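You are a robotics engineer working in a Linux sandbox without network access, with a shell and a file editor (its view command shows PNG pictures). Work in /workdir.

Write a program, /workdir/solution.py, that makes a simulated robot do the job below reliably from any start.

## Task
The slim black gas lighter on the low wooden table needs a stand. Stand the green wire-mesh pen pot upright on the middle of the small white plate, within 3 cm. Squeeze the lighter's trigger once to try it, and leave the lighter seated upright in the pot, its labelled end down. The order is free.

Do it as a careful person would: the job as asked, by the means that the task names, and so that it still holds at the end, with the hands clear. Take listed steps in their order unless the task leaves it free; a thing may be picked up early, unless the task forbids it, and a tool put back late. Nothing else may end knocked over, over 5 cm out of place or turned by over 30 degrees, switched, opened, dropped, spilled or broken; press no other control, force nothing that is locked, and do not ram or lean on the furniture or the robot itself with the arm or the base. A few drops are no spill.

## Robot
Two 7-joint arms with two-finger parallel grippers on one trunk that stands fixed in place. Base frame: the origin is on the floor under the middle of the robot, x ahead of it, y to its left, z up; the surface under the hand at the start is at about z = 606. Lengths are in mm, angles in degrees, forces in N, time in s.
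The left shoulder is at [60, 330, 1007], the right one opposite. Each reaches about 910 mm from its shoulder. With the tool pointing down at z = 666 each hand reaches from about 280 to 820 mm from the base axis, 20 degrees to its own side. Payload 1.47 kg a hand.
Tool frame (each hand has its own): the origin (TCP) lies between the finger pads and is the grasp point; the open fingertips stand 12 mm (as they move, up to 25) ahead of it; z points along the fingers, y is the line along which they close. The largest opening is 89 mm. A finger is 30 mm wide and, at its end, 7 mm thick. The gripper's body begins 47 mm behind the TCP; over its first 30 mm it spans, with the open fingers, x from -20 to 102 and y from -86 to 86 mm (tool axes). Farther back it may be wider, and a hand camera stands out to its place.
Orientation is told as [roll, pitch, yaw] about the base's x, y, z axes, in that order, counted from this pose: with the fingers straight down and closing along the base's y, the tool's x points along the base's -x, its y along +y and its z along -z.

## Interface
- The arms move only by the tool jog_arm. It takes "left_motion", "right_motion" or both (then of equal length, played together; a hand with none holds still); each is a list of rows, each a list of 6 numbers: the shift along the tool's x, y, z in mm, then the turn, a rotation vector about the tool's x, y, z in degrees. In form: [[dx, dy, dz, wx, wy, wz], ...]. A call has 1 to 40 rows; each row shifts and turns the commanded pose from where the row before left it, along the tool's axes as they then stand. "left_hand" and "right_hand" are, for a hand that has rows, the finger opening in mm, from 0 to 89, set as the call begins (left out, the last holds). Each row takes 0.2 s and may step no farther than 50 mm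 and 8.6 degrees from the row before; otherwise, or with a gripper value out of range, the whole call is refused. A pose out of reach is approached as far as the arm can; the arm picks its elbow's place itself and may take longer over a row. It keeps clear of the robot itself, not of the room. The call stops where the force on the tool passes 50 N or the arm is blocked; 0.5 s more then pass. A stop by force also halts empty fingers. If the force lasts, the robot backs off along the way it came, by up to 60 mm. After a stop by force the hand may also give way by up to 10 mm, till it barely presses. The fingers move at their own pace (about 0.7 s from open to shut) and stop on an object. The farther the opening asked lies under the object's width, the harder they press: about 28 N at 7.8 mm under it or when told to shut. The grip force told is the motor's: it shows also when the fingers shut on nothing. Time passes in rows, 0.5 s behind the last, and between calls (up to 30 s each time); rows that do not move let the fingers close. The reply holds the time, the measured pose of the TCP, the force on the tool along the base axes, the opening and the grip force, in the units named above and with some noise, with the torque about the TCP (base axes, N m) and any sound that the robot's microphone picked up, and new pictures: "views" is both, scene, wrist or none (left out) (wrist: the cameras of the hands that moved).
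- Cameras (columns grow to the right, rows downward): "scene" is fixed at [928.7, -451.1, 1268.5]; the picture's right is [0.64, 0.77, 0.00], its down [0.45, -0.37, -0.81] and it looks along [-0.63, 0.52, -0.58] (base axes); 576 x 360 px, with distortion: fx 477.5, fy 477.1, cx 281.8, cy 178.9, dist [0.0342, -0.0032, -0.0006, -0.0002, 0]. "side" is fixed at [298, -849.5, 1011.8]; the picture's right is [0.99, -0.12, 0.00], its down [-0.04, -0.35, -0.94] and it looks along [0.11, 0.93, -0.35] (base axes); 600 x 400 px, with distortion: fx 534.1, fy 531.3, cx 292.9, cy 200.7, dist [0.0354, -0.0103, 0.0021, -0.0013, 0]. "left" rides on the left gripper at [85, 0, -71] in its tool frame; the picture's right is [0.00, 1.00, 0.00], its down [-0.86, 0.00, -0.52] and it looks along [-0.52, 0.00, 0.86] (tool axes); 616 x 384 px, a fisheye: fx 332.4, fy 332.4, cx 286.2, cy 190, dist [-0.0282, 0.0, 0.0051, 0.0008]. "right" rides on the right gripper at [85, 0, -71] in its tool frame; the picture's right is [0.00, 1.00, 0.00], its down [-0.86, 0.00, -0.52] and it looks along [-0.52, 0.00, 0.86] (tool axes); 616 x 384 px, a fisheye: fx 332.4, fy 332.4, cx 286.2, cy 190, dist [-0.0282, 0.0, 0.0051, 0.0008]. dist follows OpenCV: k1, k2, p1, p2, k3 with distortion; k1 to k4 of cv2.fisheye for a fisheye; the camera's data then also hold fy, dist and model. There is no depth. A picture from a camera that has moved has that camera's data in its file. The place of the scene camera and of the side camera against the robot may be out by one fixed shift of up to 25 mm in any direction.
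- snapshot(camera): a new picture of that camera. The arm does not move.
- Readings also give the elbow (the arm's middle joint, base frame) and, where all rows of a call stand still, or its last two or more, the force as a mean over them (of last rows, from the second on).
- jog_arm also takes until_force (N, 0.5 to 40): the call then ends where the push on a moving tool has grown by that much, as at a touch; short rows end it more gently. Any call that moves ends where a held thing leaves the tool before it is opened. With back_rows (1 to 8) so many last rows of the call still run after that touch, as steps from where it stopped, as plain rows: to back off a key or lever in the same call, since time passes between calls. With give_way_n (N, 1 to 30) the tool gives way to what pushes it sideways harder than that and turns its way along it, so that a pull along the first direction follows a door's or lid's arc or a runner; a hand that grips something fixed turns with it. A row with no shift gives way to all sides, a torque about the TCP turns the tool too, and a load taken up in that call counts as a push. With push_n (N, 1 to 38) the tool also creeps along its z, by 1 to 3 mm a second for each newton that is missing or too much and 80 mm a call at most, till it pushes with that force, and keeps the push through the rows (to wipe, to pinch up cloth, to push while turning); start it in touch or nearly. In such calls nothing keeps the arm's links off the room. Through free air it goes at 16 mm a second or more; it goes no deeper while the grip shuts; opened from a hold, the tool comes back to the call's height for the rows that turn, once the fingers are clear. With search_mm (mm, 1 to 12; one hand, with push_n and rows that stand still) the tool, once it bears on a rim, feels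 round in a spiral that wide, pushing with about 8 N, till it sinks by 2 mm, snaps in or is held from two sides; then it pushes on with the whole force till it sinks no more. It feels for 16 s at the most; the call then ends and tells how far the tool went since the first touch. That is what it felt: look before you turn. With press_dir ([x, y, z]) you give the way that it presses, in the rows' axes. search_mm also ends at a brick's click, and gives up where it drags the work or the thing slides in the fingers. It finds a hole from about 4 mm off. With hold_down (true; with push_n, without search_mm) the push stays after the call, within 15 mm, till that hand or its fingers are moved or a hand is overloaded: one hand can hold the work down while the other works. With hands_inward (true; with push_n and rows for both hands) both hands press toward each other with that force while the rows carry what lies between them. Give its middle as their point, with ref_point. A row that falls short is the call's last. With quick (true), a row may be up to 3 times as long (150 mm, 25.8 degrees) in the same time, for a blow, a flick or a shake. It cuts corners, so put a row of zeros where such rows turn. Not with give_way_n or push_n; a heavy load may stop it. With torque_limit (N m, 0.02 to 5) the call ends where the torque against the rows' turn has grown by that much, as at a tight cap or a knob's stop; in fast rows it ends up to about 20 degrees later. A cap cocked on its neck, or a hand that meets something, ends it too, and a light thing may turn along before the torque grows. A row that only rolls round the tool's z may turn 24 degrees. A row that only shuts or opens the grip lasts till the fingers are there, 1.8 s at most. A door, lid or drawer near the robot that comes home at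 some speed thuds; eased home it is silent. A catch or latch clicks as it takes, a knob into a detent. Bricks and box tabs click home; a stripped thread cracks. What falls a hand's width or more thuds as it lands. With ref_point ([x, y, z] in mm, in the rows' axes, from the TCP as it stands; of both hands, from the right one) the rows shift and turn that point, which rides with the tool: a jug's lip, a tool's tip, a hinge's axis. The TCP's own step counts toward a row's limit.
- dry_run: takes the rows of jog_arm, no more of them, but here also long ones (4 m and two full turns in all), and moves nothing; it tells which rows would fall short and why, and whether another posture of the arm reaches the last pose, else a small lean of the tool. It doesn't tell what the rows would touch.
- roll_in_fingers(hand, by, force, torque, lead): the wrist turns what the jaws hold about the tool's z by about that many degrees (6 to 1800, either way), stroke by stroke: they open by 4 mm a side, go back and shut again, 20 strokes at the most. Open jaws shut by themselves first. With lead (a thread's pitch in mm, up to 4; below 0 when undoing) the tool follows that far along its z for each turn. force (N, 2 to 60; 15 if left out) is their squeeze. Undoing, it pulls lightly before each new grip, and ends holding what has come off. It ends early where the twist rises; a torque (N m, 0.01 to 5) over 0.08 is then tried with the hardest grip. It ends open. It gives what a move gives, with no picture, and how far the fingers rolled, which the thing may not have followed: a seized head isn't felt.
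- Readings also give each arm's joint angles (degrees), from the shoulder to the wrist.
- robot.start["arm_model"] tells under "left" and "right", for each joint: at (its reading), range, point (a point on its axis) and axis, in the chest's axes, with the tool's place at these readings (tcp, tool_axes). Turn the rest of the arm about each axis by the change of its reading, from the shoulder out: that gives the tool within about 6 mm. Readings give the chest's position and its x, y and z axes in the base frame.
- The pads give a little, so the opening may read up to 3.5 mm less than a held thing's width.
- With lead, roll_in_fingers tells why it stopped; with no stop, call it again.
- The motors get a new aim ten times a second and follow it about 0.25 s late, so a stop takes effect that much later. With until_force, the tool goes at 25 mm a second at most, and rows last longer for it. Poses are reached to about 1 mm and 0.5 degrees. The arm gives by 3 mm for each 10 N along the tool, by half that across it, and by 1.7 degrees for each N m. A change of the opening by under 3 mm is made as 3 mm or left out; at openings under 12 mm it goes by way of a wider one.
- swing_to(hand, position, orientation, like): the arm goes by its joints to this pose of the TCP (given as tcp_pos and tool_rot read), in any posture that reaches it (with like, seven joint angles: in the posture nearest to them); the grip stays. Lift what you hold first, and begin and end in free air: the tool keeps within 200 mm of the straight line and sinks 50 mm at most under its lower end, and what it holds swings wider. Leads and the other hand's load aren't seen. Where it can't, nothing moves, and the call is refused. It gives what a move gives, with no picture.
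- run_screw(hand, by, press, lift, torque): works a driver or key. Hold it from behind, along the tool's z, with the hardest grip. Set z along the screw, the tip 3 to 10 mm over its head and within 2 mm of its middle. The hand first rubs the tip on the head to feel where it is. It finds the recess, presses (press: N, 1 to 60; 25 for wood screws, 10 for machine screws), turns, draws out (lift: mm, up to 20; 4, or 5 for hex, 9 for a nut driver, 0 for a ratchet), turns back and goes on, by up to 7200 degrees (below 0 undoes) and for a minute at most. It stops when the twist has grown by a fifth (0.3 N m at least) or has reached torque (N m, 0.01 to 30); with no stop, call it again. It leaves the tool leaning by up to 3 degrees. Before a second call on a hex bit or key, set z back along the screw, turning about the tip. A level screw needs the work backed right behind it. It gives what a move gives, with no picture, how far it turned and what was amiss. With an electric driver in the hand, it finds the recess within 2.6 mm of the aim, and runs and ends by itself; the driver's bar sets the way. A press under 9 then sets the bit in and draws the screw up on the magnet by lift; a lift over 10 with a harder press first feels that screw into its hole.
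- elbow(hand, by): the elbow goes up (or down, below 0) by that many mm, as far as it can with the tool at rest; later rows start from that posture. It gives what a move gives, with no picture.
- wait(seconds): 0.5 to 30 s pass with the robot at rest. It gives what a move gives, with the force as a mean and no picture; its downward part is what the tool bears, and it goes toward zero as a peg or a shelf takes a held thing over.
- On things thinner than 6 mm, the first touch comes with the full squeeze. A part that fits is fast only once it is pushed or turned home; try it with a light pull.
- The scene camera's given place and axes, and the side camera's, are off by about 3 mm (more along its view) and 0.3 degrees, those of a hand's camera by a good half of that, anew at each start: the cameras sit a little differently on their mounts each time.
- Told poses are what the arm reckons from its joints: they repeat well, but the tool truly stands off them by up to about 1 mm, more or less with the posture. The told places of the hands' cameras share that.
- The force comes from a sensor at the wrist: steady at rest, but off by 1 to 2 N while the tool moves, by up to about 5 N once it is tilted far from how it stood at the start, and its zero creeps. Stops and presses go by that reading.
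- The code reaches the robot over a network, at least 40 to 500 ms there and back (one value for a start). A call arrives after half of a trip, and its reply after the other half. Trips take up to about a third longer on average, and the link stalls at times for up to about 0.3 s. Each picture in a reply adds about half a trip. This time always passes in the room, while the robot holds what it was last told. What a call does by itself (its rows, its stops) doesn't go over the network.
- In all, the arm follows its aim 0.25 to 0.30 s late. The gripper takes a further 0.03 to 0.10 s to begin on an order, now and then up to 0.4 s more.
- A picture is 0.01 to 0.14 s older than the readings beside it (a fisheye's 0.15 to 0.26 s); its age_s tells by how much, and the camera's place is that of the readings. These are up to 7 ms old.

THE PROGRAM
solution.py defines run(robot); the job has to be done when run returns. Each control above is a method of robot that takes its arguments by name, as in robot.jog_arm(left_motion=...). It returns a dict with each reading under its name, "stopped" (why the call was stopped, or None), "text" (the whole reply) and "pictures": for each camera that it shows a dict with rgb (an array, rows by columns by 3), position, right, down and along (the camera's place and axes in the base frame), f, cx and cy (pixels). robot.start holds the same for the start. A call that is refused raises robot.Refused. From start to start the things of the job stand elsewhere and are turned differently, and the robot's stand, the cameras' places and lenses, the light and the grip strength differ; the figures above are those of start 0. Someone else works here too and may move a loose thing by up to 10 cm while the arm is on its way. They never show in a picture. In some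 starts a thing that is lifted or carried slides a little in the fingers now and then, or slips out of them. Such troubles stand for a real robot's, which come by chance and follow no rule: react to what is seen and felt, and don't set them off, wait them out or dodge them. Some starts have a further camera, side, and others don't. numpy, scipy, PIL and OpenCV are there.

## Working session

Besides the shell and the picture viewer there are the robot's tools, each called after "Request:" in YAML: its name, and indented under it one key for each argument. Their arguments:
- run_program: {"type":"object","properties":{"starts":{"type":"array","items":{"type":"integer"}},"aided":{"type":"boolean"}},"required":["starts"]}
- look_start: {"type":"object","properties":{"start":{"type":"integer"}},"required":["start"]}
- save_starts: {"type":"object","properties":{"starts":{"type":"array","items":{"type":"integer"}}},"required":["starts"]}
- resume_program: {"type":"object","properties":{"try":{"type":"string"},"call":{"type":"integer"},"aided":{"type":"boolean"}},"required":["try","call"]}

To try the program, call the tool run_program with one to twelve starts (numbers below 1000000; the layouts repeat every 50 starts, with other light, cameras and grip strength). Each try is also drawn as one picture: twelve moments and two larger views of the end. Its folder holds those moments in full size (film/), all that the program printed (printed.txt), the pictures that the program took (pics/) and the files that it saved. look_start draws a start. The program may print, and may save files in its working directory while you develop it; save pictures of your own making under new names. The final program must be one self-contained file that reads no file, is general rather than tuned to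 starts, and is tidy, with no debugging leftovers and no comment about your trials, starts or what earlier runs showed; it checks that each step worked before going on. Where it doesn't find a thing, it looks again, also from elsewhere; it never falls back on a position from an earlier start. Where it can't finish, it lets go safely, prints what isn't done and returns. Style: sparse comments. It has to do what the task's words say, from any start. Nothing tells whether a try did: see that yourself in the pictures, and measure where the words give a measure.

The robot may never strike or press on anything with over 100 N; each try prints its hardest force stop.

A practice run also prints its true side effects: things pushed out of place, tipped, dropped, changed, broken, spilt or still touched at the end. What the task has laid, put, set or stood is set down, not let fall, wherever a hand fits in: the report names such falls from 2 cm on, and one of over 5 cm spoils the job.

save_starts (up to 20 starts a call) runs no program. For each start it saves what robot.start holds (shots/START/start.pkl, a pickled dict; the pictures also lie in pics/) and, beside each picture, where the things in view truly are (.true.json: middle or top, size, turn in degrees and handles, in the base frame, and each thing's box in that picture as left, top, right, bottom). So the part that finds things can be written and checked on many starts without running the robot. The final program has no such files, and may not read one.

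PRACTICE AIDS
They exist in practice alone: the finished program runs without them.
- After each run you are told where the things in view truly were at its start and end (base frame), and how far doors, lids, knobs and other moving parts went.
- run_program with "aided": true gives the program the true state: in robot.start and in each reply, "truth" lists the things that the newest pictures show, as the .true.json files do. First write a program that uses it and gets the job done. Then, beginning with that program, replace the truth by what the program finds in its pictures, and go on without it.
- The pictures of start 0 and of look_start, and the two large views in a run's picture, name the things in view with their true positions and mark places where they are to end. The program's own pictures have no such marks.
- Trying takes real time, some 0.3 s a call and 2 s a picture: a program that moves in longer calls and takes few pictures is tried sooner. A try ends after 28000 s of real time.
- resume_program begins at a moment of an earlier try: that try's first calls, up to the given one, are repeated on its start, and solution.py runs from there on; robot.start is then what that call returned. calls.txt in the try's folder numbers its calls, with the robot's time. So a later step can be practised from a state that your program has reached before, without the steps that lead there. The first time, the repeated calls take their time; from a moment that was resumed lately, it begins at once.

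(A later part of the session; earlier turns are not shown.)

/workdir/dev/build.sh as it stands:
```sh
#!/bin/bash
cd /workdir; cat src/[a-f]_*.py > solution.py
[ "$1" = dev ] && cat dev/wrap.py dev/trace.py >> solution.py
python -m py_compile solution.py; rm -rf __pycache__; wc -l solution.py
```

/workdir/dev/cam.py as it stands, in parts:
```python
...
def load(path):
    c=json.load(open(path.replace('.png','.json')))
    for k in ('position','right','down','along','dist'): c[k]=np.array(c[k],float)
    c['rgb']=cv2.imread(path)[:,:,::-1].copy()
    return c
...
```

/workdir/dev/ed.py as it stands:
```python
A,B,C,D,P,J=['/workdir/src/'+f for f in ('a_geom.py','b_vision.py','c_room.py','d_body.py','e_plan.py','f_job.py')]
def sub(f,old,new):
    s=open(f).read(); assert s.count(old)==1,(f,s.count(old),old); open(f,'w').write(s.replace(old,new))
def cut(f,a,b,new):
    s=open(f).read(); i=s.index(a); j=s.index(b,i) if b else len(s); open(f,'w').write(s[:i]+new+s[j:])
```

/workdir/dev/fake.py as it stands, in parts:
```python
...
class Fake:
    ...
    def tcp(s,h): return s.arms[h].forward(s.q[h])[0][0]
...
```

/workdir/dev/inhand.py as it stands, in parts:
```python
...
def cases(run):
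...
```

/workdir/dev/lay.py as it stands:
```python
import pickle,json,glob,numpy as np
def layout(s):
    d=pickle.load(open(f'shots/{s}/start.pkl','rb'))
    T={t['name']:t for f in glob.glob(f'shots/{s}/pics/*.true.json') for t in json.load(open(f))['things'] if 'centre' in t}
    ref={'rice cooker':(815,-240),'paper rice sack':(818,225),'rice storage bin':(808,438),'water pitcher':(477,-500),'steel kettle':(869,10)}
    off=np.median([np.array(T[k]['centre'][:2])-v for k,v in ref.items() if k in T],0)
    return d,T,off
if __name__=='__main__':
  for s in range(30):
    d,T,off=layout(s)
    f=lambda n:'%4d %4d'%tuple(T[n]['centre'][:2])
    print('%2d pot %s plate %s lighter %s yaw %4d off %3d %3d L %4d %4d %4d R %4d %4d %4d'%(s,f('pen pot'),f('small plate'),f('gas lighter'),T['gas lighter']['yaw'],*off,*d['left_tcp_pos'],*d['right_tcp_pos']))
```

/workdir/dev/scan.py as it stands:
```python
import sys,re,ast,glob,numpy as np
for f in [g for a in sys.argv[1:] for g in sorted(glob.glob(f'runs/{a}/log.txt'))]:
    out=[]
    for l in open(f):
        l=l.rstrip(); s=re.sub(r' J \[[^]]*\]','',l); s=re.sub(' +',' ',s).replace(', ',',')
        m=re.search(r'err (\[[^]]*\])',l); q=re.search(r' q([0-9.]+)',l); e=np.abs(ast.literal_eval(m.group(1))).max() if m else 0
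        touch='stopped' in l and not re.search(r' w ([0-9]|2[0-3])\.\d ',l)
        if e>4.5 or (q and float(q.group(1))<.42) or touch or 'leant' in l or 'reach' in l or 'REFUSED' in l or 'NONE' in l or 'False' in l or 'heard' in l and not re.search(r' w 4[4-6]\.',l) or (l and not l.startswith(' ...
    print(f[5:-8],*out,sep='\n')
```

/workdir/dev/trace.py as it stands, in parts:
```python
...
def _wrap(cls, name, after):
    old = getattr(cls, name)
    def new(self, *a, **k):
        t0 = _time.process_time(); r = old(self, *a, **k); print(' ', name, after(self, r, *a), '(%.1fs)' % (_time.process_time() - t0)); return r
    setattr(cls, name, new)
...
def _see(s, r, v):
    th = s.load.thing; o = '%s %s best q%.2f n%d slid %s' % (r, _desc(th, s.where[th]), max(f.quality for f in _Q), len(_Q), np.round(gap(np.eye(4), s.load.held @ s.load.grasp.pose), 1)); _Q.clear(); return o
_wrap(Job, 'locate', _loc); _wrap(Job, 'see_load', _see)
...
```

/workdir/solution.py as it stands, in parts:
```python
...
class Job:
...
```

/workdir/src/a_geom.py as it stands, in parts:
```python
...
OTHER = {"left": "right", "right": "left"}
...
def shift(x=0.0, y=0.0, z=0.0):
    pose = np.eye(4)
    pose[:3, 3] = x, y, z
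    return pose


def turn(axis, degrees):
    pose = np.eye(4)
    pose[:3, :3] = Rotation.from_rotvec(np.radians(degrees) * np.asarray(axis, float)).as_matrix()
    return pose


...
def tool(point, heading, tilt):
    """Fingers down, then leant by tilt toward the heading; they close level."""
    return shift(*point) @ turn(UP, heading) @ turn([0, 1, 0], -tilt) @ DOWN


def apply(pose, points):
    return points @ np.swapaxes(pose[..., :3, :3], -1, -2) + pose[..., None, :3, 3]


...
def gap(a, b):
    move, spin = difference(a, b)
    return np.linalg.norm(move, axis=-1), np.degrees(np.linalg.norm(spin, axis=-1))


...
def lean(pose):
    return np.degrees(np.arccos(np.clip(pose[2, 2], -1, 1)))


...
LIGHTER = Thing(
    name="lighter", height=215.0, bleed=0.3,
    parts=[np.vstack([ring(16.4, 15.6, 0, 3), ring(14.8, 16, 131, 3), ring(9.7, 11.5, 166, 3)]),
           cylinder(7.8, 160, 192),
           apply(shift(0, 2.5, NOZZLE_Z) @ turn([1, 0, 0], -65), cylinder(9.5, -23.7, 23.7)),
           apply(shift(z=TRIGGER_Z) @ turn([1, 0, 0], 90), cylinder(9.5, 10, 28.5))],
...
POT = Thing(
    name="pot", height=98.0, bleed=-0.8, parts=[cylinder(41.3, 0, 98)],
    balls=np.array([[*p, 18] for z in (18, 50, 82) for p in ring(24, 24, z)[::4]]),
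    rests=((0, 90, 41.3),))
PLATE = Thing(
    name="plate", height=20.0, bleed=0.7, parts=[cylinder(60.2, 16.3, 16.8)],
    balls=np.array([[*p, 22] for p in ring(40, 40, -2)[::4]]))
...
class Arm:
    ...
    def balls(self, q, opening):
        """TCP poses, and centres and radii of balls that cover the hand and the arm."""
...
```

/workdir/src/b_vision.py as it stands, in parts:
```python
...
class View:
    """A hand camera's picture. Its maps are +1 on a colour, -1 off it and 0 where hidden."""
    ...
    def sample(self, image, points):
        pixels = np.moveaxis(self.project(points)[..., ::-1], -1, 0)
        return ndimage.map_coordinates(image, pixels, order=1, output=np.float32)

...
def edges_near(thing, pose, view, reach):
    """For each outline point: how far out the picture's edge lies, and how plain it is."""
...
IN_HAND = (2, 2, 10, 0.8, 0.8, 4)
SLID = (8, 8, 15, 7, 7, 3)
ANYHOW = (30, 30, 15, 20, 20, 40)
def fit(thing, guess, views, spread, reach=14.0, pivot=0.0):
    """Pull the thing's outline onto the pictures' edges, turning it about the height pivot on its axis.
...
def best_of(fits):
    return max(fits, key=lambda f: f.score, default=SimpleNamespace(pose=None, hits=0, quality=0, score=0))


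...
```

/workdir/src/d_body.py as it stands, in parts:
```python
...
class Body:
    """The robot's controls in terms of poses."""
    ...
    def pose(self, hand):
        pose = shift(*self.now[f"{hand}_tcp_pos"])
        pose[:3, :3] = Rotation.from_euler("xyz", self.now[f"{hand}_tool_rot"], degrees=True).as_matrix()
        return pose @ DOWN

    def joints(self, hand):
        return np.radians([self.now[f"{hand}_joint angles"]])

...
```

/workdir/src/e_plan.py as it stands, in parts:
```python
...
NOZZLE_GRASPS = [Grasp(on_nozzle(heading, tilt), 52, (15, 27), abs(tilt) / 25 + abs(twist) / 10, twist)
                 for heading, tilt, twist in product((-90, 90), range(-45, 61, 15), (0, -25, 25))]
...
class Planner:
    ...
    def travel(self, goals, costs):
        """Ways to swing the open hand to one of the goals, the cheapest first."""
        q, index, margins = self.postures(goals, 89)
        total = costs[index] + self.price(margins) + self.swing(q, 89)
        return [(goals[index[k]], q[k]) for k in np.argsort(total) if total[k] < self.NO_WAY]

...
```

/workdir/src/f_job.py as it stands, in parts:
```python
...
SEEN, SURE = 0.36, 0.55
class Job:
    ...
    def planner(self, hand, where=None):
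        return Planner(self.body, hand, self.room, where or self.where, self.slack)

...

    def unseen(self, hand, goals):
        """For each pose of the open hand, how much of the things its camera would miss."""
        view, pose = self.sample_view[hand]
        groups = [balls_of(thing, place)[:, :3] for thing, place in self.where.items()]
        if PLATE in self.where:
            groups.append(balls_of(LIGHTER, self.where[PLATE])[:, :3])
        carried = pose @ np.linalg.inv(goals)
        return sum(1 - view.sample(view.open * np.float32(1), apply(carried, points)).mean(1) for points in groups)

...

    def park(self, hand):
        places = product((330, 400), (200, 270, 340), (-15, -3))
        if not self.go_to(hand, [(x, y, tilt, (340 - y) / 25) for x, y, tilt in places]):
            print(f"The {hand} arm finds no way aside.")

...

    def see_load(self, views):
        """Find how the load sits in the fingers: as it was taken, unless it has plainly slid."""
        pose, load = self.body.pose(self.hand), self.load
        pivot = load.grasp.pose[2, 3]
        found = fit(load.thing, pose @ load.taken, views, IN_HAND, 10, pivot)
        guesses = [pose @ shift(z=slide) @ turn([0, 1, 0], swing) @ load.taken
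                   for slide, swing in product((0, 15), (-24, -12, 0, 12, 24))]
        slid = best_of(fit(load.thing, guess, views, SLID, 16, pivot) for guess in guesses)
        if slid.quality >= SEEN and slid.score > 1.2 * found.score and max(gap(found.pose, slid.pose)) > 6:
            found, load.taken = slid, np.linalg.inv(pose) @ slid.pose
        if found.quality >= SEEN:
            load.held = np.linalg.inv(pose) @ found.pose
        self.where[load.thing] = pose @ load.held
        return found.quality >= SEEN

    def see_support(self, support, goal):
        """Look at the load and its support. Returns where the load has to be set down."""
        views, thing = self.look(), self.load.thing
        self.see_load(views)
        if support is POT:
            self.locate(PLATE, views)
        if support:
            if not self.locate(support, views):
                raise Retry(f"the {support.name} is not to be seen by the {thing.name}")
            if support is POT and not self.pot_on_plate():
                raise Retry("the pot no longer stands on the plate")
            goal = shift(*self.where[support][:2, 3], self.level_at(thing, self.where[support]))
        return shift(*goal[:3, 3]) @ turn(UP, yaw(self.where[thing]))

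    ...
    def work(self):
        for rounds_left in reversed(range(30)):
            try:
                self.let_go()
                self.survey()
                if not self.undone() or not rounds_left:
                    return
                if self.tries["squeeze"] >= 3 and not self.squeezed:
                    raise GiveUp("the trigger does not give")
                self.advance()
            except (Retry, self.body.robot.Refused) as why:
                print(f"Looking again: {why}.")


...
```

View /workdir/v/a.png

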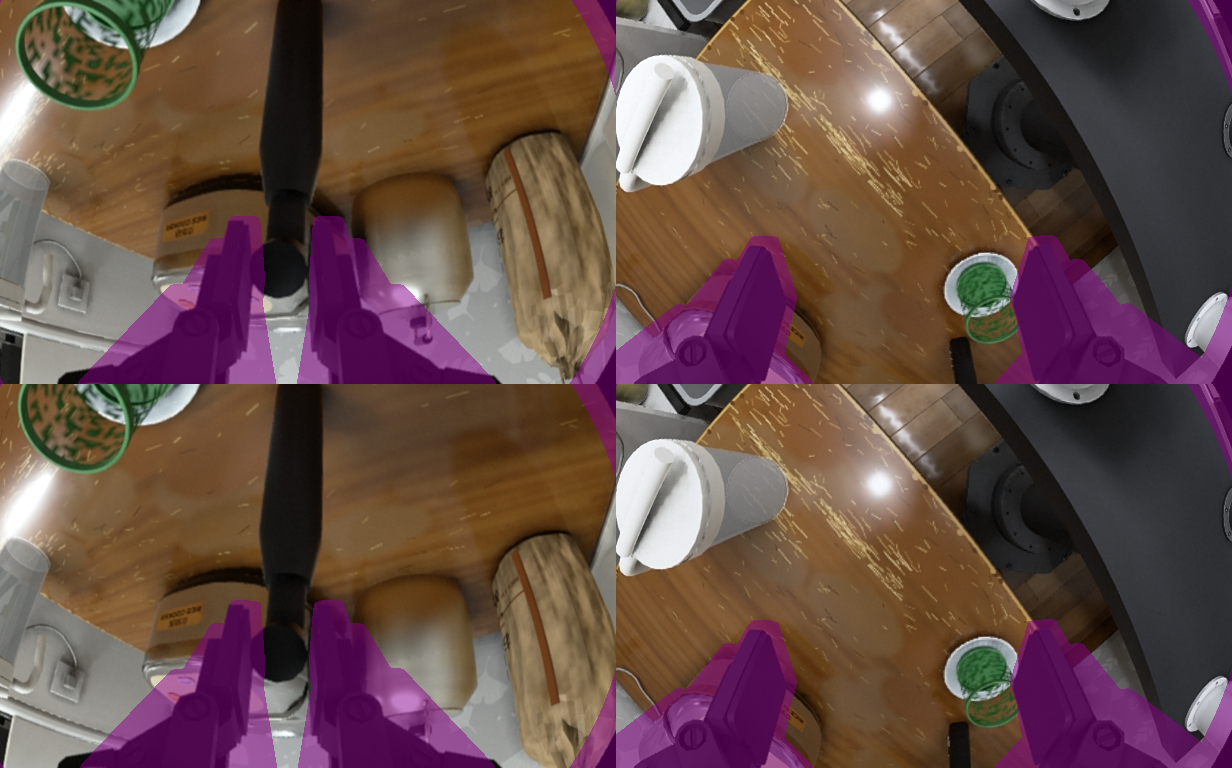

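```bash
cd /workdir && cat > dev/t18.py <<'E'
exec(open('dev/inhand.py').read().split("E=[]")[0])
import copy,os
if not os.path.exists('/tmp/inhand.pkl'):
    out=[]
    for run in sorted(glob.glob('runs/01[012678]_*')):
        for i,job,V,t in cases(run):
            if job.load.thing is POT or (run,i)==('runs/012_start66',25): continue
            for v in V: v.maps={'lighter':v.maps['lighter']}; v.rgb=None
            out.append((run[5:],i,id(job),job.hand,{k:job.body.now[k] for k in job.body.now if 'tcp' in k or 'rot' in k},NOZZLE_GRASPS.index(job.load.grasp),[v.__dict__ for v in V],t))
    pickle.dump(out,open('/tmp/inhand.pkl','wb'))
D=pickle.load(open('/tmp/inhand.pkl','rb'))
def test(spread,guess,verbose=True):
    E=[]; key=None
    for run,i,j,h,now,g,Vd,t in D:
        V=[View.__new__(View) for _ in Vd]; [v.__dict__.update(d) for v,d in zip(V,Vd)]
        g=NOZZLE_GRASPS[g]
        if key!=(run,j,g): taken=np.linalg.inv(g.pose); key=(run,j,g)
        b=Body.__new__(Body); b.now=now; pose=b.pose(h); pivot=g.pose[2,3]
        found=fit(LIGHTER,pose@taken,V,IN_HAND,10,pivot)
        slid=best_of(fit(LIGHTER,G,V,spread,16,pivot) for G in guess(pose,taken)); s=''
        if slid.quality>=SEEN and slid.score>1.2*found.score and max(gap(found.pose,slid.pose))>6: found,taken,s=slid,np.linalg.inv(pose)@slid.pose,'SLID'
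        P=found.pose; e=apply(P,np.array([[0,2,107.5]]))[0]-t['centre']; E.append([np.hypot(*e[:2]),abs(e[2]),abs(lean(P)-t['tilt'])])
        if verbose and (E[-1][0]>5.5 or E[-1][1]>6 or E[-1][2]>1.8): print(run,i,e,'lean %.1f/%d q%.2f'%(lean(P),t['tilt'],found.quality),'slid %.0f'%gap(np.linalg.inv(pose)@P@g.pose,np.eye(4))[0],s)
    print(len(E),np.round(np.mean(E,0),2).tolist())
old=lambda pose,taken:[pose@shift(z=s)@turn([0,1,0],w)@taken for s,w in product((0,15),(-24,-12,0,12,24))]
new=lambda pose,taken:[shift(z=-s)@pose@shift(x=x)@turn([0,1,0],w)@taken for s,x,w in product((0,18),(-18,0,18),(-16,0,16))]
for a in sys.argv[1:]: print('==',a); test(*eval(a))
E
python dev/t18.py 'SLID,old' && (python dev/t18.py '(20,20,20,7,7,3),old' 'SLID,new' > /tmp/a.txt & python dev/t18.py '(20,20,20,7,7,3),new' > /tmp/b.txt; wait); cat /tmp/a.txt /tmp/b.txt
```

```text
== SLID,old
010_start64 51 [-2.  1.  1.] lean 6.8/5 q0.78 slid 12 SLID
011_start10 78 [-3.  3. -8.] lean 0.7/0 q0.80 slid 8 SLID
011_start18 154 [-2.  9. -4.] lean 0.7/1 q0.55 slid 4 
011_start2 66 [-5. -4.  3.] lean 0.5/1 q0.62 slid 1 
011_start24 66 [-1.  0. -3.] lean 3.8/0 q0.51 slid 6 SLID
011_start28 63 [ 1.  7. -9.] lean 4.0/0 q0.56 slid 12 SLID
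011_start28 67 [  1.   8. -11.] lean 7.7/4 q0.82 slid 12 
011_start28 70 [  1.   7. -11.] lean 7.8/4 q0.81 slid 13 
011_start28 89 [-1.  3. -6.] lean 0.3/1 q0.64 slid 7 
011_start28 92 [-3.  3.  8.] lean 3.6/1 q0.57 slid 10 SLID
011_start28 95 [-3.  2. 10.] lean 3.4/1 q0.56 slid 11 
012_start55 81 [-2. -4.  2.] lean 0.3/3 q0.81 slid 4 
017_start112 51 [  1.  -1. -10.] lean 0.6/0 q0.52 slid 10 
018_start33 53 [-7.  0.  4.] lean 6.3/4 q0.61 slid 21 SLID
018_start33 55 [-7.  0.  4.] lean 6.2/4 q0.60 slid 21 
018_start33 58 [-6.  0.  5.] lean 0.4/7 q0.63 slid 21 
75 [2.8, 2.57, 0.93]
== (20,20,20,7,7,3),old
010_start64 51 [-2.  2.  2.] lean 7.6/5 q0.76 slid 14 SLID
010_start64 54 [-3.  2.  2.] lean 0.7/3 q0.79 slid 14 
010_start64 57 [-3.  3.  3.] lean 1.1/3 q0.79 slid 14 
011_start10 57 [-2.  5.  1.] lean 5.4/5 q0.76 slid 18 SLID
011_start10 78 [-3.  3. -7.] lean 0.7/0 q0.80 slid 7 SLID
011_start18 154 [-2.  9. -4.] lean 0.7/1 q0.55 slid 4 
011_start2 66 [-5. -4.  3.] lean 0.5/1 q0.62 slid 1 
011_start28 63 [  2.   9. -12.] lean 5.0/0 q0.58 slid 16 SLID
011_start28 67 [  2.   9. -11.] lean 8.9/4 q0.83 slid 16 
011_start28 70 [  2.   9. -12.] lean 9.0/4 q0.82 slid 16 
011_start28 89 [-1.  3. -6.] lean 0.3/1 q0.64 slid 7 
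011_start28 92 [-3.  4. 10.] lean 3.7/1 q0.56 slid 11 SLID
011_start28 95 [-3.  2. 10.] lean 3.5/1 q0.57 slid 11 
012_start55 81 [-2. -4.  2.] lean 0.3/3 q0.81 slid 4 
017_start112 51 [  1.  -1. -10.] lean 0.6/0 q0.52 slid 10 
018_start33 58 [-3. -1.  3.] lean 1.7/7 q0.65 slid 26 
75 [2.84, 2.59, 0.9]
== SLID,new
010_start64 51 [-2.  1.  1.] lean 7.0/5 q0.78 slid 12 SLID
011_start10 57 [-2.  5.  1.] lean 5.2/5 q0.75 slid 18 SLID
011_start18 154 [-2.  9. -4.] lean 0.7/1 q0.55 slid 4 
011_start2 66 [-5. -4.  3.] lean 0.5/1 q0.62 slid 1 
011_start24 63 [-5. -3. -9.] lean 4.2/0 q0.52 slid 14 SLID
011_start24 66 [-5. -2. -8.] lean 4.3/0 q0.45 slid 13 
011_start27 123 [ 1.  3. -2.] lean 2.9/0 q0.64 slid 3 SLID
011_start28 63 [  3.  10. -12.] lean 5.1/0 q0.59 slid 17 SLID
011_start28 67 [  2.  10. -12.] lean 9.1/4 q0.82 slid 16 
011_start28 70 [  2.   9. -11.] lean 9.1/4 q0.81 slid 16 
011_start28 89 [-1.  3. -6.] lean 0.3/1 q0.64 slid 7 
012_start55 81 [-2. -4.  2.] lean 0.3/3 q0.81 slid 4 
017_start112 51 [  1.  -1. -10.] lean 0.6/0 q0.52 slid 10 
018_start33 58 [-3. -1.  3.] lean 1.9/7 q0.65 slid 27 
75 [2.9, 2.47, 0.95]
== (20,20,20,7,7,3),new
010_start64 51 [-2.  2.  2.] lean 7.6/5 q0.76 slid 14 SLID
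010_start64 54 [-3.  2.  2.] lean 0.7/3 q0.80 slid 14 
010_start64 57 [-3.  3.  3.] lean 1.1/3 q0.79 slid 14 
011_start10 57 [-3.  5.  2.] lean 5.3/5 q0.76 slid 17 SLID
011_start10 78 [-3.  3. -7.] lean 0.5/0 q0.80 slid 7 SLID
011_start18 154 [-2.  9. -4.] lean 0.7/1 q0.55 slid 4 
011_start2 66 [-5. -4.  3.] lean 0.5/1 q0.62 slid 1 
011_start27 123 [ 2.  3. -4.] lean 4.4/0 q0.63 slid 5 SLID
011_start28 63 [  2.   8. -12.] lean 4.1/0 q0.59 slid 15 SLID
011_start28 67 [  1.   8. -10.] lean 8.0/4 q0.82 slid 13 
011_start28 70 [  1.   8. -10.] lean 8.1/4 q0.81 slid 13 
011_start28 89 [-1.  3. -6.] lean 0.3/1 q0.64 slid 7 
012_start55 81 [-2. -4.  2.] lean 0.3/3 q0.81 slid 4 
017_start112 51 [  1.  -1. -10.] lean 0.6/0 q0.52 slid 10 
018_start33 58 [-2. -2.  2.] lean 3.3/7 q0.68 slid 31 
75 [2.78, 2.32, 0.84]
```

```bash
cd /workdir && cat > dev/t19.py <<'E'
exec(open('dev/t18.py').read().split("for a in sys.argv")[0])
key=None; rows=[]
for run,i,j,h,now,g,Vd,t in D:
    V=[View.__new__(View) for _ in Vd]; [v.__dict__.update(d) for v,d in zip(V,Vd)]
    g=NOZZLE_GRASPS[g]; taken=np.linalg.inv(g.pose)
    b=Body.__new__(Body); b.now=now; pose=b.pose(h); pivot=g.pose[2,3]
    f=best_of(fit(LIGHTER,G,V,(20,20,20,7,7,3),16,pivot) for G in new(pose,taken)); P=f.pose
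    e=apply(P,np.array([[0,2,107.5]]))[0]-t['centre']; o=V[h=='left']; m=V[h!='left']
    def vis(v):
        pts,_,_,off,plain,visible=edges_near(LIGHTER,P,v,5.); foot=apply(np.linalg.inv(P),pts)[:,2]<12
        return visible.mean(),(visible*plain).mean(),(visible*plain)[foot].mean()
    rows.append((vis(o)[1],run,i,e,abs(lean(P)-t['tilt']),*vis(o),*vis(m)))
rows.sort(key=lambda r:r[0])
for r in rows:
    if np.linalg.norm(r[3])>6.5 or r[4]>2.5: print(r[1],r[2],r[3],'dlean %.1f other %.2f %.2f %.2f own %.2f %.2f %.2f'%r[4:])
A=np.array([[r[0],np.linalg.norm(r[3]),r[4]] for r in rows])
for lo,hi in ((0,.1),(.1,.3),(.3,.5),(.5,1)): k=(A[:,0]>=lo)&(A[:,0]<hi); print(lo,hi,k.sum(),np.round(A[k,1:].mean(0),1).tolist(),np.round(A[k,1:].max(0),1).tolist())
E
python dev/t19.py
```

```text
017_start103 98 [3. 3. 8.] dlean 0.4 other 0.00 0.00 0.00 own 0.56 0.36 0.39
017_start103 101 [-1.  2.  8.] dlean 2.5 other 0.00 0.00 0.00 own 0.53 0.34 0.34
017_start112 51 [-0. -4. -7.] dlean 2.6 other 0.00 0.00 0.00 own 0.73 0.58 0.50
011_start2 66 [-5. -4.  3.] dlean 0.1 other 0.30 0.15 0.07 own 0.53 0.47 0.19
017_start77 54 [-6. -3. -2.] dlean 0.5 other 0.18 0.18 0.17 own 0.31 0.31 0.00
012_start55 81 [-1. -4.  1.] dlean 2.6 other 0.24 0.19 0.65 own 0.57 0.57 0.00
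011_start28 63 [  2.   8. -12.] dlean 4.1 other 0.22 0.20 0.57 own 0.66 0.47 0.59
011_start27 123 [ 2.  3. -4.] dlean 4.4 other 0.24 0.22 0.41 own 0.26 0.10 nan
011_start27 120 [ 1.  3. -4.] dlean 3.9 other 0.22 0.22 0.33 own 0.24 0.09 nan
010_start64 51 [-2.  2.  2.] dlean 2.6 other 0.32 0.28 0.48 own 0.60 0.55 0.01
011_start18 154 [2. 3. 6.] dlean 0.6 other 0.29 0.28 0.10 own 0.61 0.25 0.16
011_start28 95 [-3.  2.  9.] dlean 2.5 other 0.66 0.32 0.38 own 0.40 0.37 0.17
011_start28 89 [-2.  4. -9.] dlean 0.5 other 0.35 0.32 0.86 own 0.64 0.51 0.47
011_start27 117 [-4. -2. -7.] dlean 0.4 other 0.35 0.35 0.00 own 0.16 0.08 nan
011_start28 92 [-3.  6. -6.] dlean 1.2 other 0.69 0.37 0.42 own 0.53 0.40 0.07
018_start33 58 [-2. -2.  2.] dlean 3.6 other 0.42 0.38 0.90 own 0.93 0.74 0.35
017_start78 50 [-1.  6. -4.] dlean 1.7 other 0.59 0.38 0.29 own 0.58 0.45 0.39
011_start10 78 [-3.  3. -7.] dlean 0.5 other 0.41 0.41 0.43 own 0.30 0.22 0.00
011_start2 63 [-4. -4.  3.] dlean 0.0 other 0.55 0.42 0.02 own 0.68 0.62 0.61
011_start10 75 [-2.  3. -6.] dlean 1.2 other 0.45 0.45 0.00 own 0.52 0.31 0.02
016_start66 164 [-0.  2. -8.] dlean 0.7 other 0.59 0.53 0.63 own 0.69 0.36 0.03
017_start78 47 [-1.  2. -7.] dlean 1.5 other 0.69 0.65 0.84 own 0.73 0.49 0.67
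011_start28 70 [  2.   9. -12.] dlean 5.0 other 0.76 0.75 0.97 own 0.79 0.60 0.53
011_start28 67 [  2.  10. -12.] dlean 4.6 other 0.76 0.76 1.00 own 0.78 0.60 0.56
0 0.1 7 [5.9, 1.3] [8.8, 2.6]
0.1 0.3 18 [4.9, 1.6] [14.7, 4.4]
0.3 0.5 36 [4.9, 0.7] [10.2, 3.6]
0.5 1 14 [4.8, 1.2] [15.8, 5.0]/workdir/dev/t19.py:11: RuntimeWarning: Mean of empty slice.
  return visible.mean(),(visible*plain).mean(),(visible*plain)[foot].mean()
numpy/_core/_methods.py:144: RuntimeWarning: invalid value encountered in divide
  ret = ret.dtype.type(ret / rcount)
```

```bash
cd /workdir && cp src/f_job.py /tmp/f_job_old.py && python - <<'E'
exec(open('dev/ed.py').read())
sub(B,"SLID = (8, 8, 15, 7, 7, 3)","SLID = (20, 20, 20, 7, 7, 3)")
cut(J,"    def unseen(self, hand, goals):","    def park(self, hand):",'''    def unseen(self, hand, goals, thing, place):
        """For each pose of the open hand, how much of the thing its camera would miss."""
        view, pose = self.sample_view[hand]
        points = apply(pose @ np.linalg.inv(goals) @ place, thing.balls[:, :3])
        return 1 - view.sample(view.open * np.float32(1), points).mean(1)

    def go_to(self, hand, places):
        """Swing to one of the places, each x, y toward the hand's own side, tilt and cost."""
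        side = self.body.arms[hand].side
        options = np.array([(*place, heading) for place in places for heading in (15, 0, -25, -50)])
        goals = np.array([tool([x, y * side, 965], heading * side, tilt) for x, y, tilt, _, heading in options])
        costs = options[:, 3] + np.abs(options[:, 4]) / 60
        for thing, place in self.where.items():
            weight = 15 if self.load and thing is self.load.thing else 1.5
            costs += weight * self.unseen(hand, goals, thing, place)
            if thing is PLATE:
                costs += 1.5 * self.unseen(hand, goals, LIGHTER, place)
        return self.body.swing(hand, self.planner(hand).travel(goals, costs))

    def glance(self, hand):
        """A picture from another place, if there is a way to one; the hand then comes back."""
        pose, posture = self.body.pose(hand), self.body.joints(hand)[0]
        places = [(x, y, tilt, -np.hypot(x - pose[0, 3], y - abs(pose[1, 3])) / 40)
                  for x, y, tilt in product((330, 420, 510), (160, 250, 340), (-10, 5, 20))]
        if not self.go_to(hand, places):
            return []
        view = self.body.view(hand)
        self.body.swing(hand, [(pose, posture)])
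        return [view]

''')
cut(J,"    def see_load(self, views):","    def see_support(",'''    def fit_load(self, views):
        """Update how the load sits in the fingers. True if it has plainly slid there."""
        pose, load = self.body.pose(self.hand), self.load
        pivot = load.grasp.pose[2, 3]
        kept = fit(load.thing, pose @ load.taken, views, IN_HAND, 10, pivot)
        guesses = [shift(z=-sink) @ pose @ shift(x=slide) @ turn([0, 1, 0], swing) @ load.taken
                   for sink, slide, swing in product((0, 18), (-18, 0, 18), (-16, 0, 16))]
        free = best_of(fit(load.thing, guess, views, SLID, 16, pivot) for guess in guesses)
        slid = free.quality >= SEEN and free.score > 1.2 * kept.score and max(gap(kept.pose, free.pose)) > 6
        if slid or kept.quality >= SEEN:
            load.held = np.linalg.inv(pose) @ (free if slid else kept).pose
        self.where[load.thing] = pose @ load.held
        return slid

    def see_load(self, views):
        """How far a load has slid is hard to judge from two pictures, so that takes a third."""
        if self.fit_load(views) and self.fit_load(views + self.glance(OTHER[self.hand])):
            self.load.taken = self.load.held

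''')
E
grep -n "see_load\|unseen" src/*.py dev/*.py | cut -c1-150; sed -n 1,200p dev/ev.py
```

```text
src/f_job.py:63:    def unseen(self, hand, goals, thing, place):
src/f_job.py:77:            costs += weight * self.unseen(hand, goals, thing, place)
src/f_job.py:79:                costs += 1.5 * self.unseen(hand, goals, LIGHTER, place)
src/f_job.py:260:    def see_load(self, views):
src/f_job.py:268:        self.see_load(views)
dev/inhand.py:25:        th=job.load.thing; job.see_load(V); P=job.where[th]; e=apply(P,np.array([[0,2*(th is LIGHTER),th.height/2]]))[0]-t['centre']
dev/trace.py:28:_wrap(Job, 'locate', _loc); _wrap(Job, 'see_load', _see)
# fake trials with troubles: ev.py kind layouts...
exec(open('dev/fake.py').read().split("if __name__")[0])
def free(s,th,P):
    b=balls_of(th,P)
    if P[0,3]<250 or P[0,3]>760: return False
    if any(nearest(b[None,:,:3],b[:,3],balls_of(o,s.P[o]))[0]<8 for o in THINGS if o is not th): return False
    return all((np.linalg.norm(np.maximum(np.maximum(lo-b[:,:3],b[:,:3]-hi),0),axis=1)-b[:,3]).min()>8 for lo,hi,_ in s.box.values())
def mover(th,rng):
    def f(s,h):
        if np.linalg.norm(s.tcp(h)[:3,3]-s.P[th][:3,3]-[0,0,th.height/2])>170 or s.t<25: return False
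        for _ in range(200):
            a=rng.uniform(0,6.3); P=shift(*(rng.uniform(40,100)*np.array([np.cos(a),np.sin(a),0])))@s.P[th]@turn(UP,rng.uniform(-25,25))
            if free(s,th,P): s.P[th]=P; return True
    return f
def lying(th,P,a,roll):
    return shift(*P[:2,3],TABLE+(17 if th is LIGHTER else 40))@turn(UP,a)@turn([0,1,0],90)@turn(UP,roll)
def dropper(th,rng,how):
    n=[rng.integers(3,9)]
    def f(s,h):
        if not(s.hold and s.hold[1] is th): return False
        if how=='lean':
            if apart(s.P[th],s.P[POT])>4: return False
            s.P[th]=s.P[POT]@turn(UP,rng.uniform(0,360))@shift(-19,0,10)@turn([0,1,0],23)@turn(UP,rng.uniform(0,360))
        else:
            n[0]-=1
            if n[0]>0: return False
            if how=='slide': s.hold=(h,th,np.linalg.inv(s.tcp(h))@shift(z=-19)@s.P[th]); return True
            for _ in range(300):
                P=lying(th,shift(*rng.normal(0,15,2))@s.P[th],rng.uniform(0,360),rng.choice([0,180])) if how=='lie' else shift(*rng.normal(0,4,2),TABLE-s.P[th][2,3])@upright(s.P[th])
                if free(s,th,P): break
            s.P[th]=P
        s.hold=None; s.w[h]=0; return True
    return f
def events(kind,n):
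    rng=np.random.default_rng(n); th={'p':POT,'d':PLATE,'l':LIGHTER}[kind[0]]
    return {kind:mover(th,rng) if kind[1:]=='move' else dropper(th,rng,kind[1:])}
if __name__=='__main__':
    for k in sys.argv[1].split(','):
        for n in map(int,sys.argv[2:]): trial(n,events(k,n))
```

```bash
cd /workdir && cat dev/fake.py
```

```text
import sys,pickle,time,io,contextlib,os; sys.path.insert(0,'dev'); os.environ['OMP_NUM_THREADS']=os.environ['OPENBLAS_NUM_THREADS']='1'
from lay import layout
import glob
for f in sorted(glob.glob('src/[a-f]_*.py')): exec(compile(open(f).read(),f,'exec'))
cv2.setNumThreads(1)
disc=lambda r:cv2.getStructuringElement(cv2.MORPH_ELLIPSE,(2*r+1,)*2)
NAMES={'pot':'pen pot','plate':'small plate','lighter':'gas lighter'}
class Refused(Exception): pass
BOX=dict(bin=(608,350,606,1008,525,1000,(200,200,195)),beaker=(612,380,1000,732,500,1200,(200,200,200)),wall=(-500,537,0,1500,900,2000,(170,165,160)),
 cooker=(630,-367,606,1000,-112,785,(200,200,190)),sack=(742,157,606,896,293,1025,(150,125,70)),kettle=(785,-75,606,950,95,840,(160,160,160)),pitcher=(425,-552,606,560,-448,865,(190,190,195)),back=(1050,-900,0,1200,900,2000,(170,165,160)))
class Fake:
    Refused=Refused
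    def __init__(s,n,events=None):
        d,T,off=layout(n); s.d=d; s.off=off; s.arms={h:Arm(h,d) for h in HANDS}; s.q={h:np.radians([d[h+'_joint angles']]) for h in HANDS}
        s.w={h:88.8 for h in HANDS}; s.hold=None; s.t=0; s.events=events or {}; s.clicks=0; s.calls=0; s.clear={}; s.jm=99; s.when={}; s.notes=[]
        s.P={th:shift(*T[NAMES[th.name]]['centre'][:2],TABLE)@turn(UP,T[NAMES[th.name]]['yaw'])@shift(y=-2 if th is LIGHTER else 0) for th in THINGS}
        s.box={k:(np.r_[v[:3]]+[*off,0],np.r_[v[3:6]]+[*off,0],v[6]) for k,v in BOX.items()}
        p=d['pictures']['left']; s.cam=p; v,u=np.indices((384,616)); x,y=(u-p['cx'])/p['f'],(v-p['cy'])/p['fy']; r=np.hypot(x,y)+1e-9
        th=np.linspace(0,1.5,200); a=np.interp(r,th*np.polyval([*p['dist'][::-1],1],th**2),th); s.rays=np.stack([np.sin(a)*x/r,np.sin(a)*y/r,np.cos(a)],-1).astype(np.float32)
        s.start=dict(d); s.start.update(s.reply())
    def tcp(s,h): return s.arms[h].forward(s.q[h])[0][0]
    def reply(s,stopped=None,text=''):
        r=dict(stopped=stopped,text=text,time_s=s.t); s.calls+=1
        for h in HANDS:
            T=s.tcp(h); r.update({h+'_tcp_pos':T[:3,3].tolist(),h+'_tool_rot':Rotation.from_matrix((T@DOWN)[:3,:3]).as_euler('xyz',degrees=True).tolist(),h+'_joint angles':np.degrees(s.q[h][0]).tolist(),h+'_width':s.w[h],h+'_ft_force':[0,0,0],h+'_gripper_force':0})
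        return r
    def level(s,th):
        sup,rise={POT:(PLATE,8),LIGHTER:(POT,4.5)}[th]
        return s.P[sup][2,3]+rise if apart(s.P[th],s.P[sup])<25 else TABLE
    def step(s,h):
        if s.hold and s.hold[0]==h: s.P[s.hold[1]]=s.tcp(h)@s.hold[2]
        _,c,r=s.arms[h].balls(s.q[h],s.w[h]); c=c[0]
        if s.hold and s.hold[0]==h: b=balls_of(s.hold[1],s.P[s.hold[1]]); c=np.vstack([c,b[:,:3]]); r=np.r_[r,b[:,3]]
        for k,(lo,hi,_) in s.box.items():
            d=np.linalg.norm(np.maximum(np.maximum(lo-c,c-hi),0),axis=1)-r
            if k=='pitcher': d=np.hypot(np.maximum(np.hypot(*(c[:,:2]-[477,-500]-s.off).T)-54,0),np.maximum(c[:,2]-865,0))-r
            if d.min()<s.clear.get(k,999): s.clear[k]=d.min(); s.when[k]='%d/b%d'%(s.t,d.argmin())
        o=OTHER[h]; _,c2,r2=s.arms[o].balls(s.q[o],s.w[o]); s.clear['arm']=min(s.clear.get('arm',999),nearest(c[None],r,np.c_[c2[0],r2])[0])
        m=np.degrees(np.minimum(s.q[h]-s.arms[h].limits[:,0],s.arms[h].limits[:,1]-s.q[h]))[0]
        if m.min()<s.jm: s.jm=m.min(); s.jw='%sJ%d@%d'%(h[0],m.argmin()+1,s.t)
        for k in list(s.events):
            if s.events[k](s,h): s.notes.append(k); del s.events[k]
    def jog_arm(s,until_force=None,**kw):
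        h='left' if 'left_motion' in kw else 'right'; rows=np.array(kw[h+'_motion']); text=''
        assert len(rows)<=40 and np.linalg.norm(rows[:,:3],axis=1).max()<=50 and np.linalg.norm(rows[:,3:],axis=1).max()<=8.6
        if h+'_hand' in kw:
            w=kw[h+'_hand']
            if s.hold and s.hold[0]==h and w>s.w[h]:
                th=s.hold[1]; s.hold=None
                if s.P[th][2,3]-s.level(th)>3: s.notes.append('FELL %s %.0f'%(th.name,s.P[th][2,3]-s.level(th)))
                s.P[th]=shift(z=s.level(th)-s.P[th][2,3])@upright(s.P[th])
            if w<s.w[h]:
                for th,G,W in ((POT,RIM_GRASPS,4),(LIGHTER,NOZZLE_GRASPS,21.6),(LIGHTER,BODY_GRASPS,34),(LIGHTER,TRIGGER_GRASPS,45.2)):
                    loc=np.linalg.inv(s.P[th])@s.tcp(h); p=loc[:3,3]
                    if th is LIGHTER:
                        g=min(G,key=lambda g:sum(gap(loc,g.aim)))
                        if max(gap(loc,g.aim))<8 and w<W<s.w[h]: s.P[th]=s.P[th]@turn(UP,g.twist); loc=np.linalg.inv(s.P[th])@s.tcp(h)
                    ok=any(np.hypot(np.hypot(*p[:2])-np.hypot(*g.pose[:2,3]),p[2]-g.pose[2,3])<8 if th is POT else gap(loc,g.pose)[0]<8 and gap(loc,g.pose)[1]<15 for g in G)
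                    if ok and w<W<s.w[h]:
                        w=W
                        if G is TRIGGER_GRASPS: s.clicks+=1; text='heard: click'
                        else: s.hold=(h,th,np.linalg.inv(loc))
            s.w[h]=w
        T=s.tcp(h); had=s.hold
        for row in rows:
            T=T@shift(*row[:3])@turn(row[3:],1); s.t+=.2
            if not row.any(): continue
            s.q[h]=s.arms[h].solve(s.q[h],T[None],3); s.step(h)
            if had and not s.hold: return s.reply('held thing left')
            if until_force and s.hold and s.P[s.hold[1]][2,3]<s.level(s.hold[1]): return s.reply('force')
        s.t+=.7; return s.reply(text=text)
    def swing_to(s,hand,position,orientation,like):
        a,b=s.q[hand],np.radians([like])
        for k in np.linspace(0,1,25): s.q[hand]=a+k*(b-a); s.step(hand)
        s.t+=1+np.degrees(np.abs(b-a).max())/50; return s.reply()
    def snapshot(s,camera):
        T=s.tcp(camera); eye=apply(T,np.array([[85,0,-71.]]))[0]; A=np.array([[0,1,0],[-.857,0,-.515],[-.515,0,.857]])@T[:3,:3].T
        D=s.rays@A.astype(np.float32); D[np.abs(D)<1e-6]=1e-6; t=((TABLE-eye[2])/D[...,2]); X=eye[:2]+t[...,None]*D[...,:2]-s.off
        rgb=np.full((384,616,3),(90,90,90),np.uint8); tab=(t>0)&(X[...,0]>270)&(X[...,1]>-640); rgb[tab]=(150,95,45); depth=np.where(t>0,t,1e5)
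        for lo,hi,col in s.box.values():
            a,b=np.float32(lo-eye)/D,np.float32(hi-eye)/D; m,M=np.minimum(a,b),np.maximum(a,b); n=np.maximum(np.maximum(m[...,0],m[...,1]),m[...,2]); f=np.minimum(np.minimum(M[...,0],M[...,1]),M[...,2]); hit=(n<f)&(n>0)&(n<depth); rgb[hit]=col; depth[hit]=n[hit]
        pic=dict(s.cam,position=eye,right=A[0],down=A[1],along=A[2],rgb=rgb)
        v=View.__new__(View); v.eye,v.axes,v.focal,v.centre,v.dist,v.size=eye,A,np.array([pic['f'],pic['fy']]),np.array([pic['cx'],pic['cy']]),np.array(pic['dist']),(384,616)
        for th,col in ((PLATE,(235,235,235)),(LIGHTER,(25,22,22)),(POT,(50,130,70)),(LIGHTER,(25,22,21))):
            if (s.P[th][:3,3]-eye)@A[2]<20: continue
            m=v.cover([apply(s.P[th],p) for p in th.parts],[],0)
            if col[2]==21: m&=v.cover([apply(s.P[th],cylinder(45,max(0,s.P[POT][2,3]+98-s.P[th][2,3]) if apart(s.P[th],s.P[POT])<50 else 0,220))],[],0)
            if th is POT: m=cv2.erode(np.uint8(m),disc(2))>0
            if th is POT: yy,xx=np.indices(m.shape); m&=((yy%7<4)|(xx%7<4))|(cv2.erode(np.uint8(m),disc(3))==0)|v.cover([apply(s.P[th],cylinder(40,0,3))],[],0)
            rgb[m]=col
        rgb[v.cover([apply(T,p) for p in finger_shapes(s.w[camera])],[],0)]=20
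        return dict(pictures={camera:pic})
def trial(n,events=None,verbose=False):
    r=Fake(n,events); t0=time.process_time(); out=io.StringIO(); picks=[]; old=Job.reach
    def reach(self,th,plan): picks.append('%s%s%.0f/%.0f'%(th.name[0],plan.hand[0].upper(),180-lean(plan.high),plan.cost)); return old(self,th,plan)
    Job.reach=reach
    try:
        with contextlib.redirect_stdout(sys.stdout if verbose else out): run(r)
    finally: Job.reach=old
    print('%2d'%n,*picks[:6],'| err %.0f %.0f clicks %d t%.0f cpu%.0f jm%.0f'%(apart(r.P[POT],r.P[PLATE]),apart(r.P[LIGHTER],r.P[POT]),r.clicks,r.t,time.process_time()-t0,r.jm),r.jw if r.jm<4 else '',*['%s %d@%s'%(k,v,r.when.get(k)) for k,v in r.clear.items() if v<22],*r.notes,out.getvalue().replace('\n',' ').replace('The job is done.','OK')[:300],flush=True)
    return r
if __name__=='__main__':
    for n in map(int,sys.argv[1:]): trial(n)
```

```bash
cd /workdir && sed -i "s/m=cv2.erode(np.uint8(m),disc(2))>0/m=cv2.erode(np.uint8(m),disc(1))>0/" dev/fake.py && python - <<'E'
exec(open('dev/ed.py').read())
sub('dev/ev.py',"s.hold=(h,th,np.linalg.inv(s.tcp(h))@shift(z=-19)@s.P[th]); return True","s.hold=(h,th,shift(x=rng.uniform(-15,15))@turn([0,1,0],rng.uniform(-8,8))@np.linalg.inv(s.tcp(h))@shift(z=-17)@s.P[th]); return True")
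sub('dev/fake.py',"                th=s.hold[1]; s.hold=None\n","                th=s.hold[1]; s.hold=None\n                if lean(s.P[th])>1.5: s.notes.append('LEAN %s %.0f'%(th.name,lean(s.P[th])))\n")
sub('dev/trace.py',"'%s %s best q%.2f n%d slid %s' % (r, _desc","'%s%d %s best q%.2f n%d slid %s' % (r, len(v), _desc")
sub('dev/trace.py',"_wrap(Job, 'see_load', _see)","_wrap(Job, 'fit_load', _see)")
E
sed -i "s/or 'False' in l or/or 'locate False' in l or 'fit_load True' in l or/" dev/scan.py
(python dev/ev.py lslide 50 52 54 56 58 60 62 64 66 68 70 72 > /tmp/a.txt 2>&1 & (python dev/ev.py pslide 51 53 55 57 59 61; python dev/ev.py lslide 63 65 67 69 71 73) > /tmp/b.txt 2>&1; wait); cat /tmp/a.txt /tmp/b.txt | sed 's/Looking again: //g' | cut -c1-220
```

```text
50 pR15/4 lL30/9 lL0/1 lL62/3 | err 0 1 clicks 1 t164 cpu21 jm9  bin 13@0/b4 beaker 8@0/b17 wall 9@0/b22 lslide the lighter has slid in the fingers. OK 
52 pR0/1 lL30/4 lL52/3 | err 1 2 clicks 1 t120 cpu15 jm6  lslide OK 
54 pR0/3 lL0/1 lR0/2 lR62/3 | err 0 1 clicks 1 t153 cpu19 jm16  lslide the lighter has slid in the fingers. OK 
56 pR0/3 lL0/3 lR0/1 lR62/3 | err 0 1 clicks 1 t152 cpu20 jm10  lslide the lighter has slid in the fingers. OK 
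58 pR0/4 lL15/2 lL15/1 lL52/3 | err 0 0 clicks 1 t146 cpu20 jm15  lslide LEAN lighter 2 the lighter has slid in the fingers. OK 
60 pR15/4 lL30/16 lL15/2 lL62/3 | err 0 1 clicks 1 t168 cpu19 jm10  bin 16@76/b0 wall 12@0/b23 lslide the lighter has slid in the fingers. OK 
62 pR0/1 lL15/18 lL0/2 lL52/3 | err 0 0 clicks 1 t142 cpu21 jm17  lslide the lighter has slid in the fingers. OK 
64 pR0/1 lL45/14 lL0/1 lL52/3 | err 0 1 clicks 1 t154 cpu21 jm9  bin 8@59/b4 lslide the lighter has slid in the fingers. OK 
66 pR0/1 lL15/2 lR15/2 lR52/3 | err 0 0 clicks 1 t160 cpu22 jm12  wall 4@0/b22 lslide the lighter has slid in the fingers. OK 
68 pL0/1 lL60/19 lL0/1 lL62/3 | err 0 1 clicks 1 t153 cpu20 jm10  lslide LEAN lighter 2 the lighter has slid in the fingers. OK 
70 pL0/1 lL15/3 lR0/2 lR52/3 | err 0 0 clicks 1 t144 cpu22 jm13  wall 18@0/b23 lslide the lighter has slid in the fingers. OK 
72 pR15/4 lL15/2 lL0/1 lL52/4 | err 0 0 clicks 1 t158 cpu23 jm13  lslide the lighter has slid in the fingers. OK 
51 pR15/8 pR0/1 lL15/4 lL52/3 | err 0 1 clicks 1 t144 cpu18 jm18  pslide LEAN pot 2 the pot has slid in the fingers. OK 
53 pL0/1 pL0/2 lL60/26 lL62/3 | err 1 1 clicks 1 t164 cpu18 jm9  bin 15@95/b1 arm 13@None pslide LEAN pot 2 the pot has slid in the fingers. OK 
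55 pR15/3 pR0/1 lL30/10 lL62/3 | err 0 2 clicks 1 t155 cpu17 jm11  pslide LEAN pot 3 the pot has slid in the fingers. OK 
57 pL0/1 pL0/1 lL30/6 lL62/3 | err 0 1 clicks 1 t160 cpu19 jm9  pslide LEAN pot 3 the pot has slid in the fingers. OK 
59 pL0/1 pL0/1 lL0/2 lL52/3 | err 1 0 clicks 1 t156 cpu18 jm13  pslide LEAN pot 5 the pot has slid in the fingers. OK 
61 pR0/1 pL0/1 lL0/1 lL52/3 | err 0 1 clicks 1 t148 cpu19 jm11  wall -1@0/b23 pslide the pot has slid in the fingers. OK 
63 pL0/1 lL0/3 lL15/2 lL52/3 | err 0 1 clicks 1 t150 cpu21 jm11  wall 19@0/b23 lslide the lighter has slid in the fingers. OK 
65 pL0/3 lL15/4 lL0/1 lL52/3 | err 0 1 clicks 1 t141 cpu20 jm9  arm 11@None lslide the lighter has slid in the fingers. OK 
67 pR0/1 lL0/1 lL52/3 | err 0 4 clicks 1 t121 cpu20 jm4  bin 11@0/b13 wall 5@0/b22 lslide OK 
69 pR0/3 lL15/5 lL0/1 lL52/3 | err 1 1 clicks 1 t164 cpu21 jm13  lslide the lighter has slid in the fingers. OK 
71 pR15/4 lR0/2 lL0/1 lL62/3 | err 0 1 clicks 1 t146 cpu25 jm9  lslide LEAN lighter 2 the lighter has slid in the fingers. OK 
73 pR0/1 lL15/4 lL15/2 lL52/3 | err 0 0 clicks 1 t163 cpu24 jm7  bin -9@0/b4 lslide the lighter has slid in the fingers. OK 
```

```bash
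cd /workdir && dev/build.sh dev && cat >> solution.py <<'E'
_see_load = Job.see_load
def _always(self, views):
    if self.load.thing is LIGHTER and not hasattr(self.load, 'glanced'):
        self.load.glanced = True
        self.fit_load(views); self.fit_load(views + self.glance(OTHER[self.hand]))
    _see_load(self, views)
Job.see_load = _always
E
python -m py_compile solution.py; rm -rf __pycache__
```

```text
1333 solution.py
```

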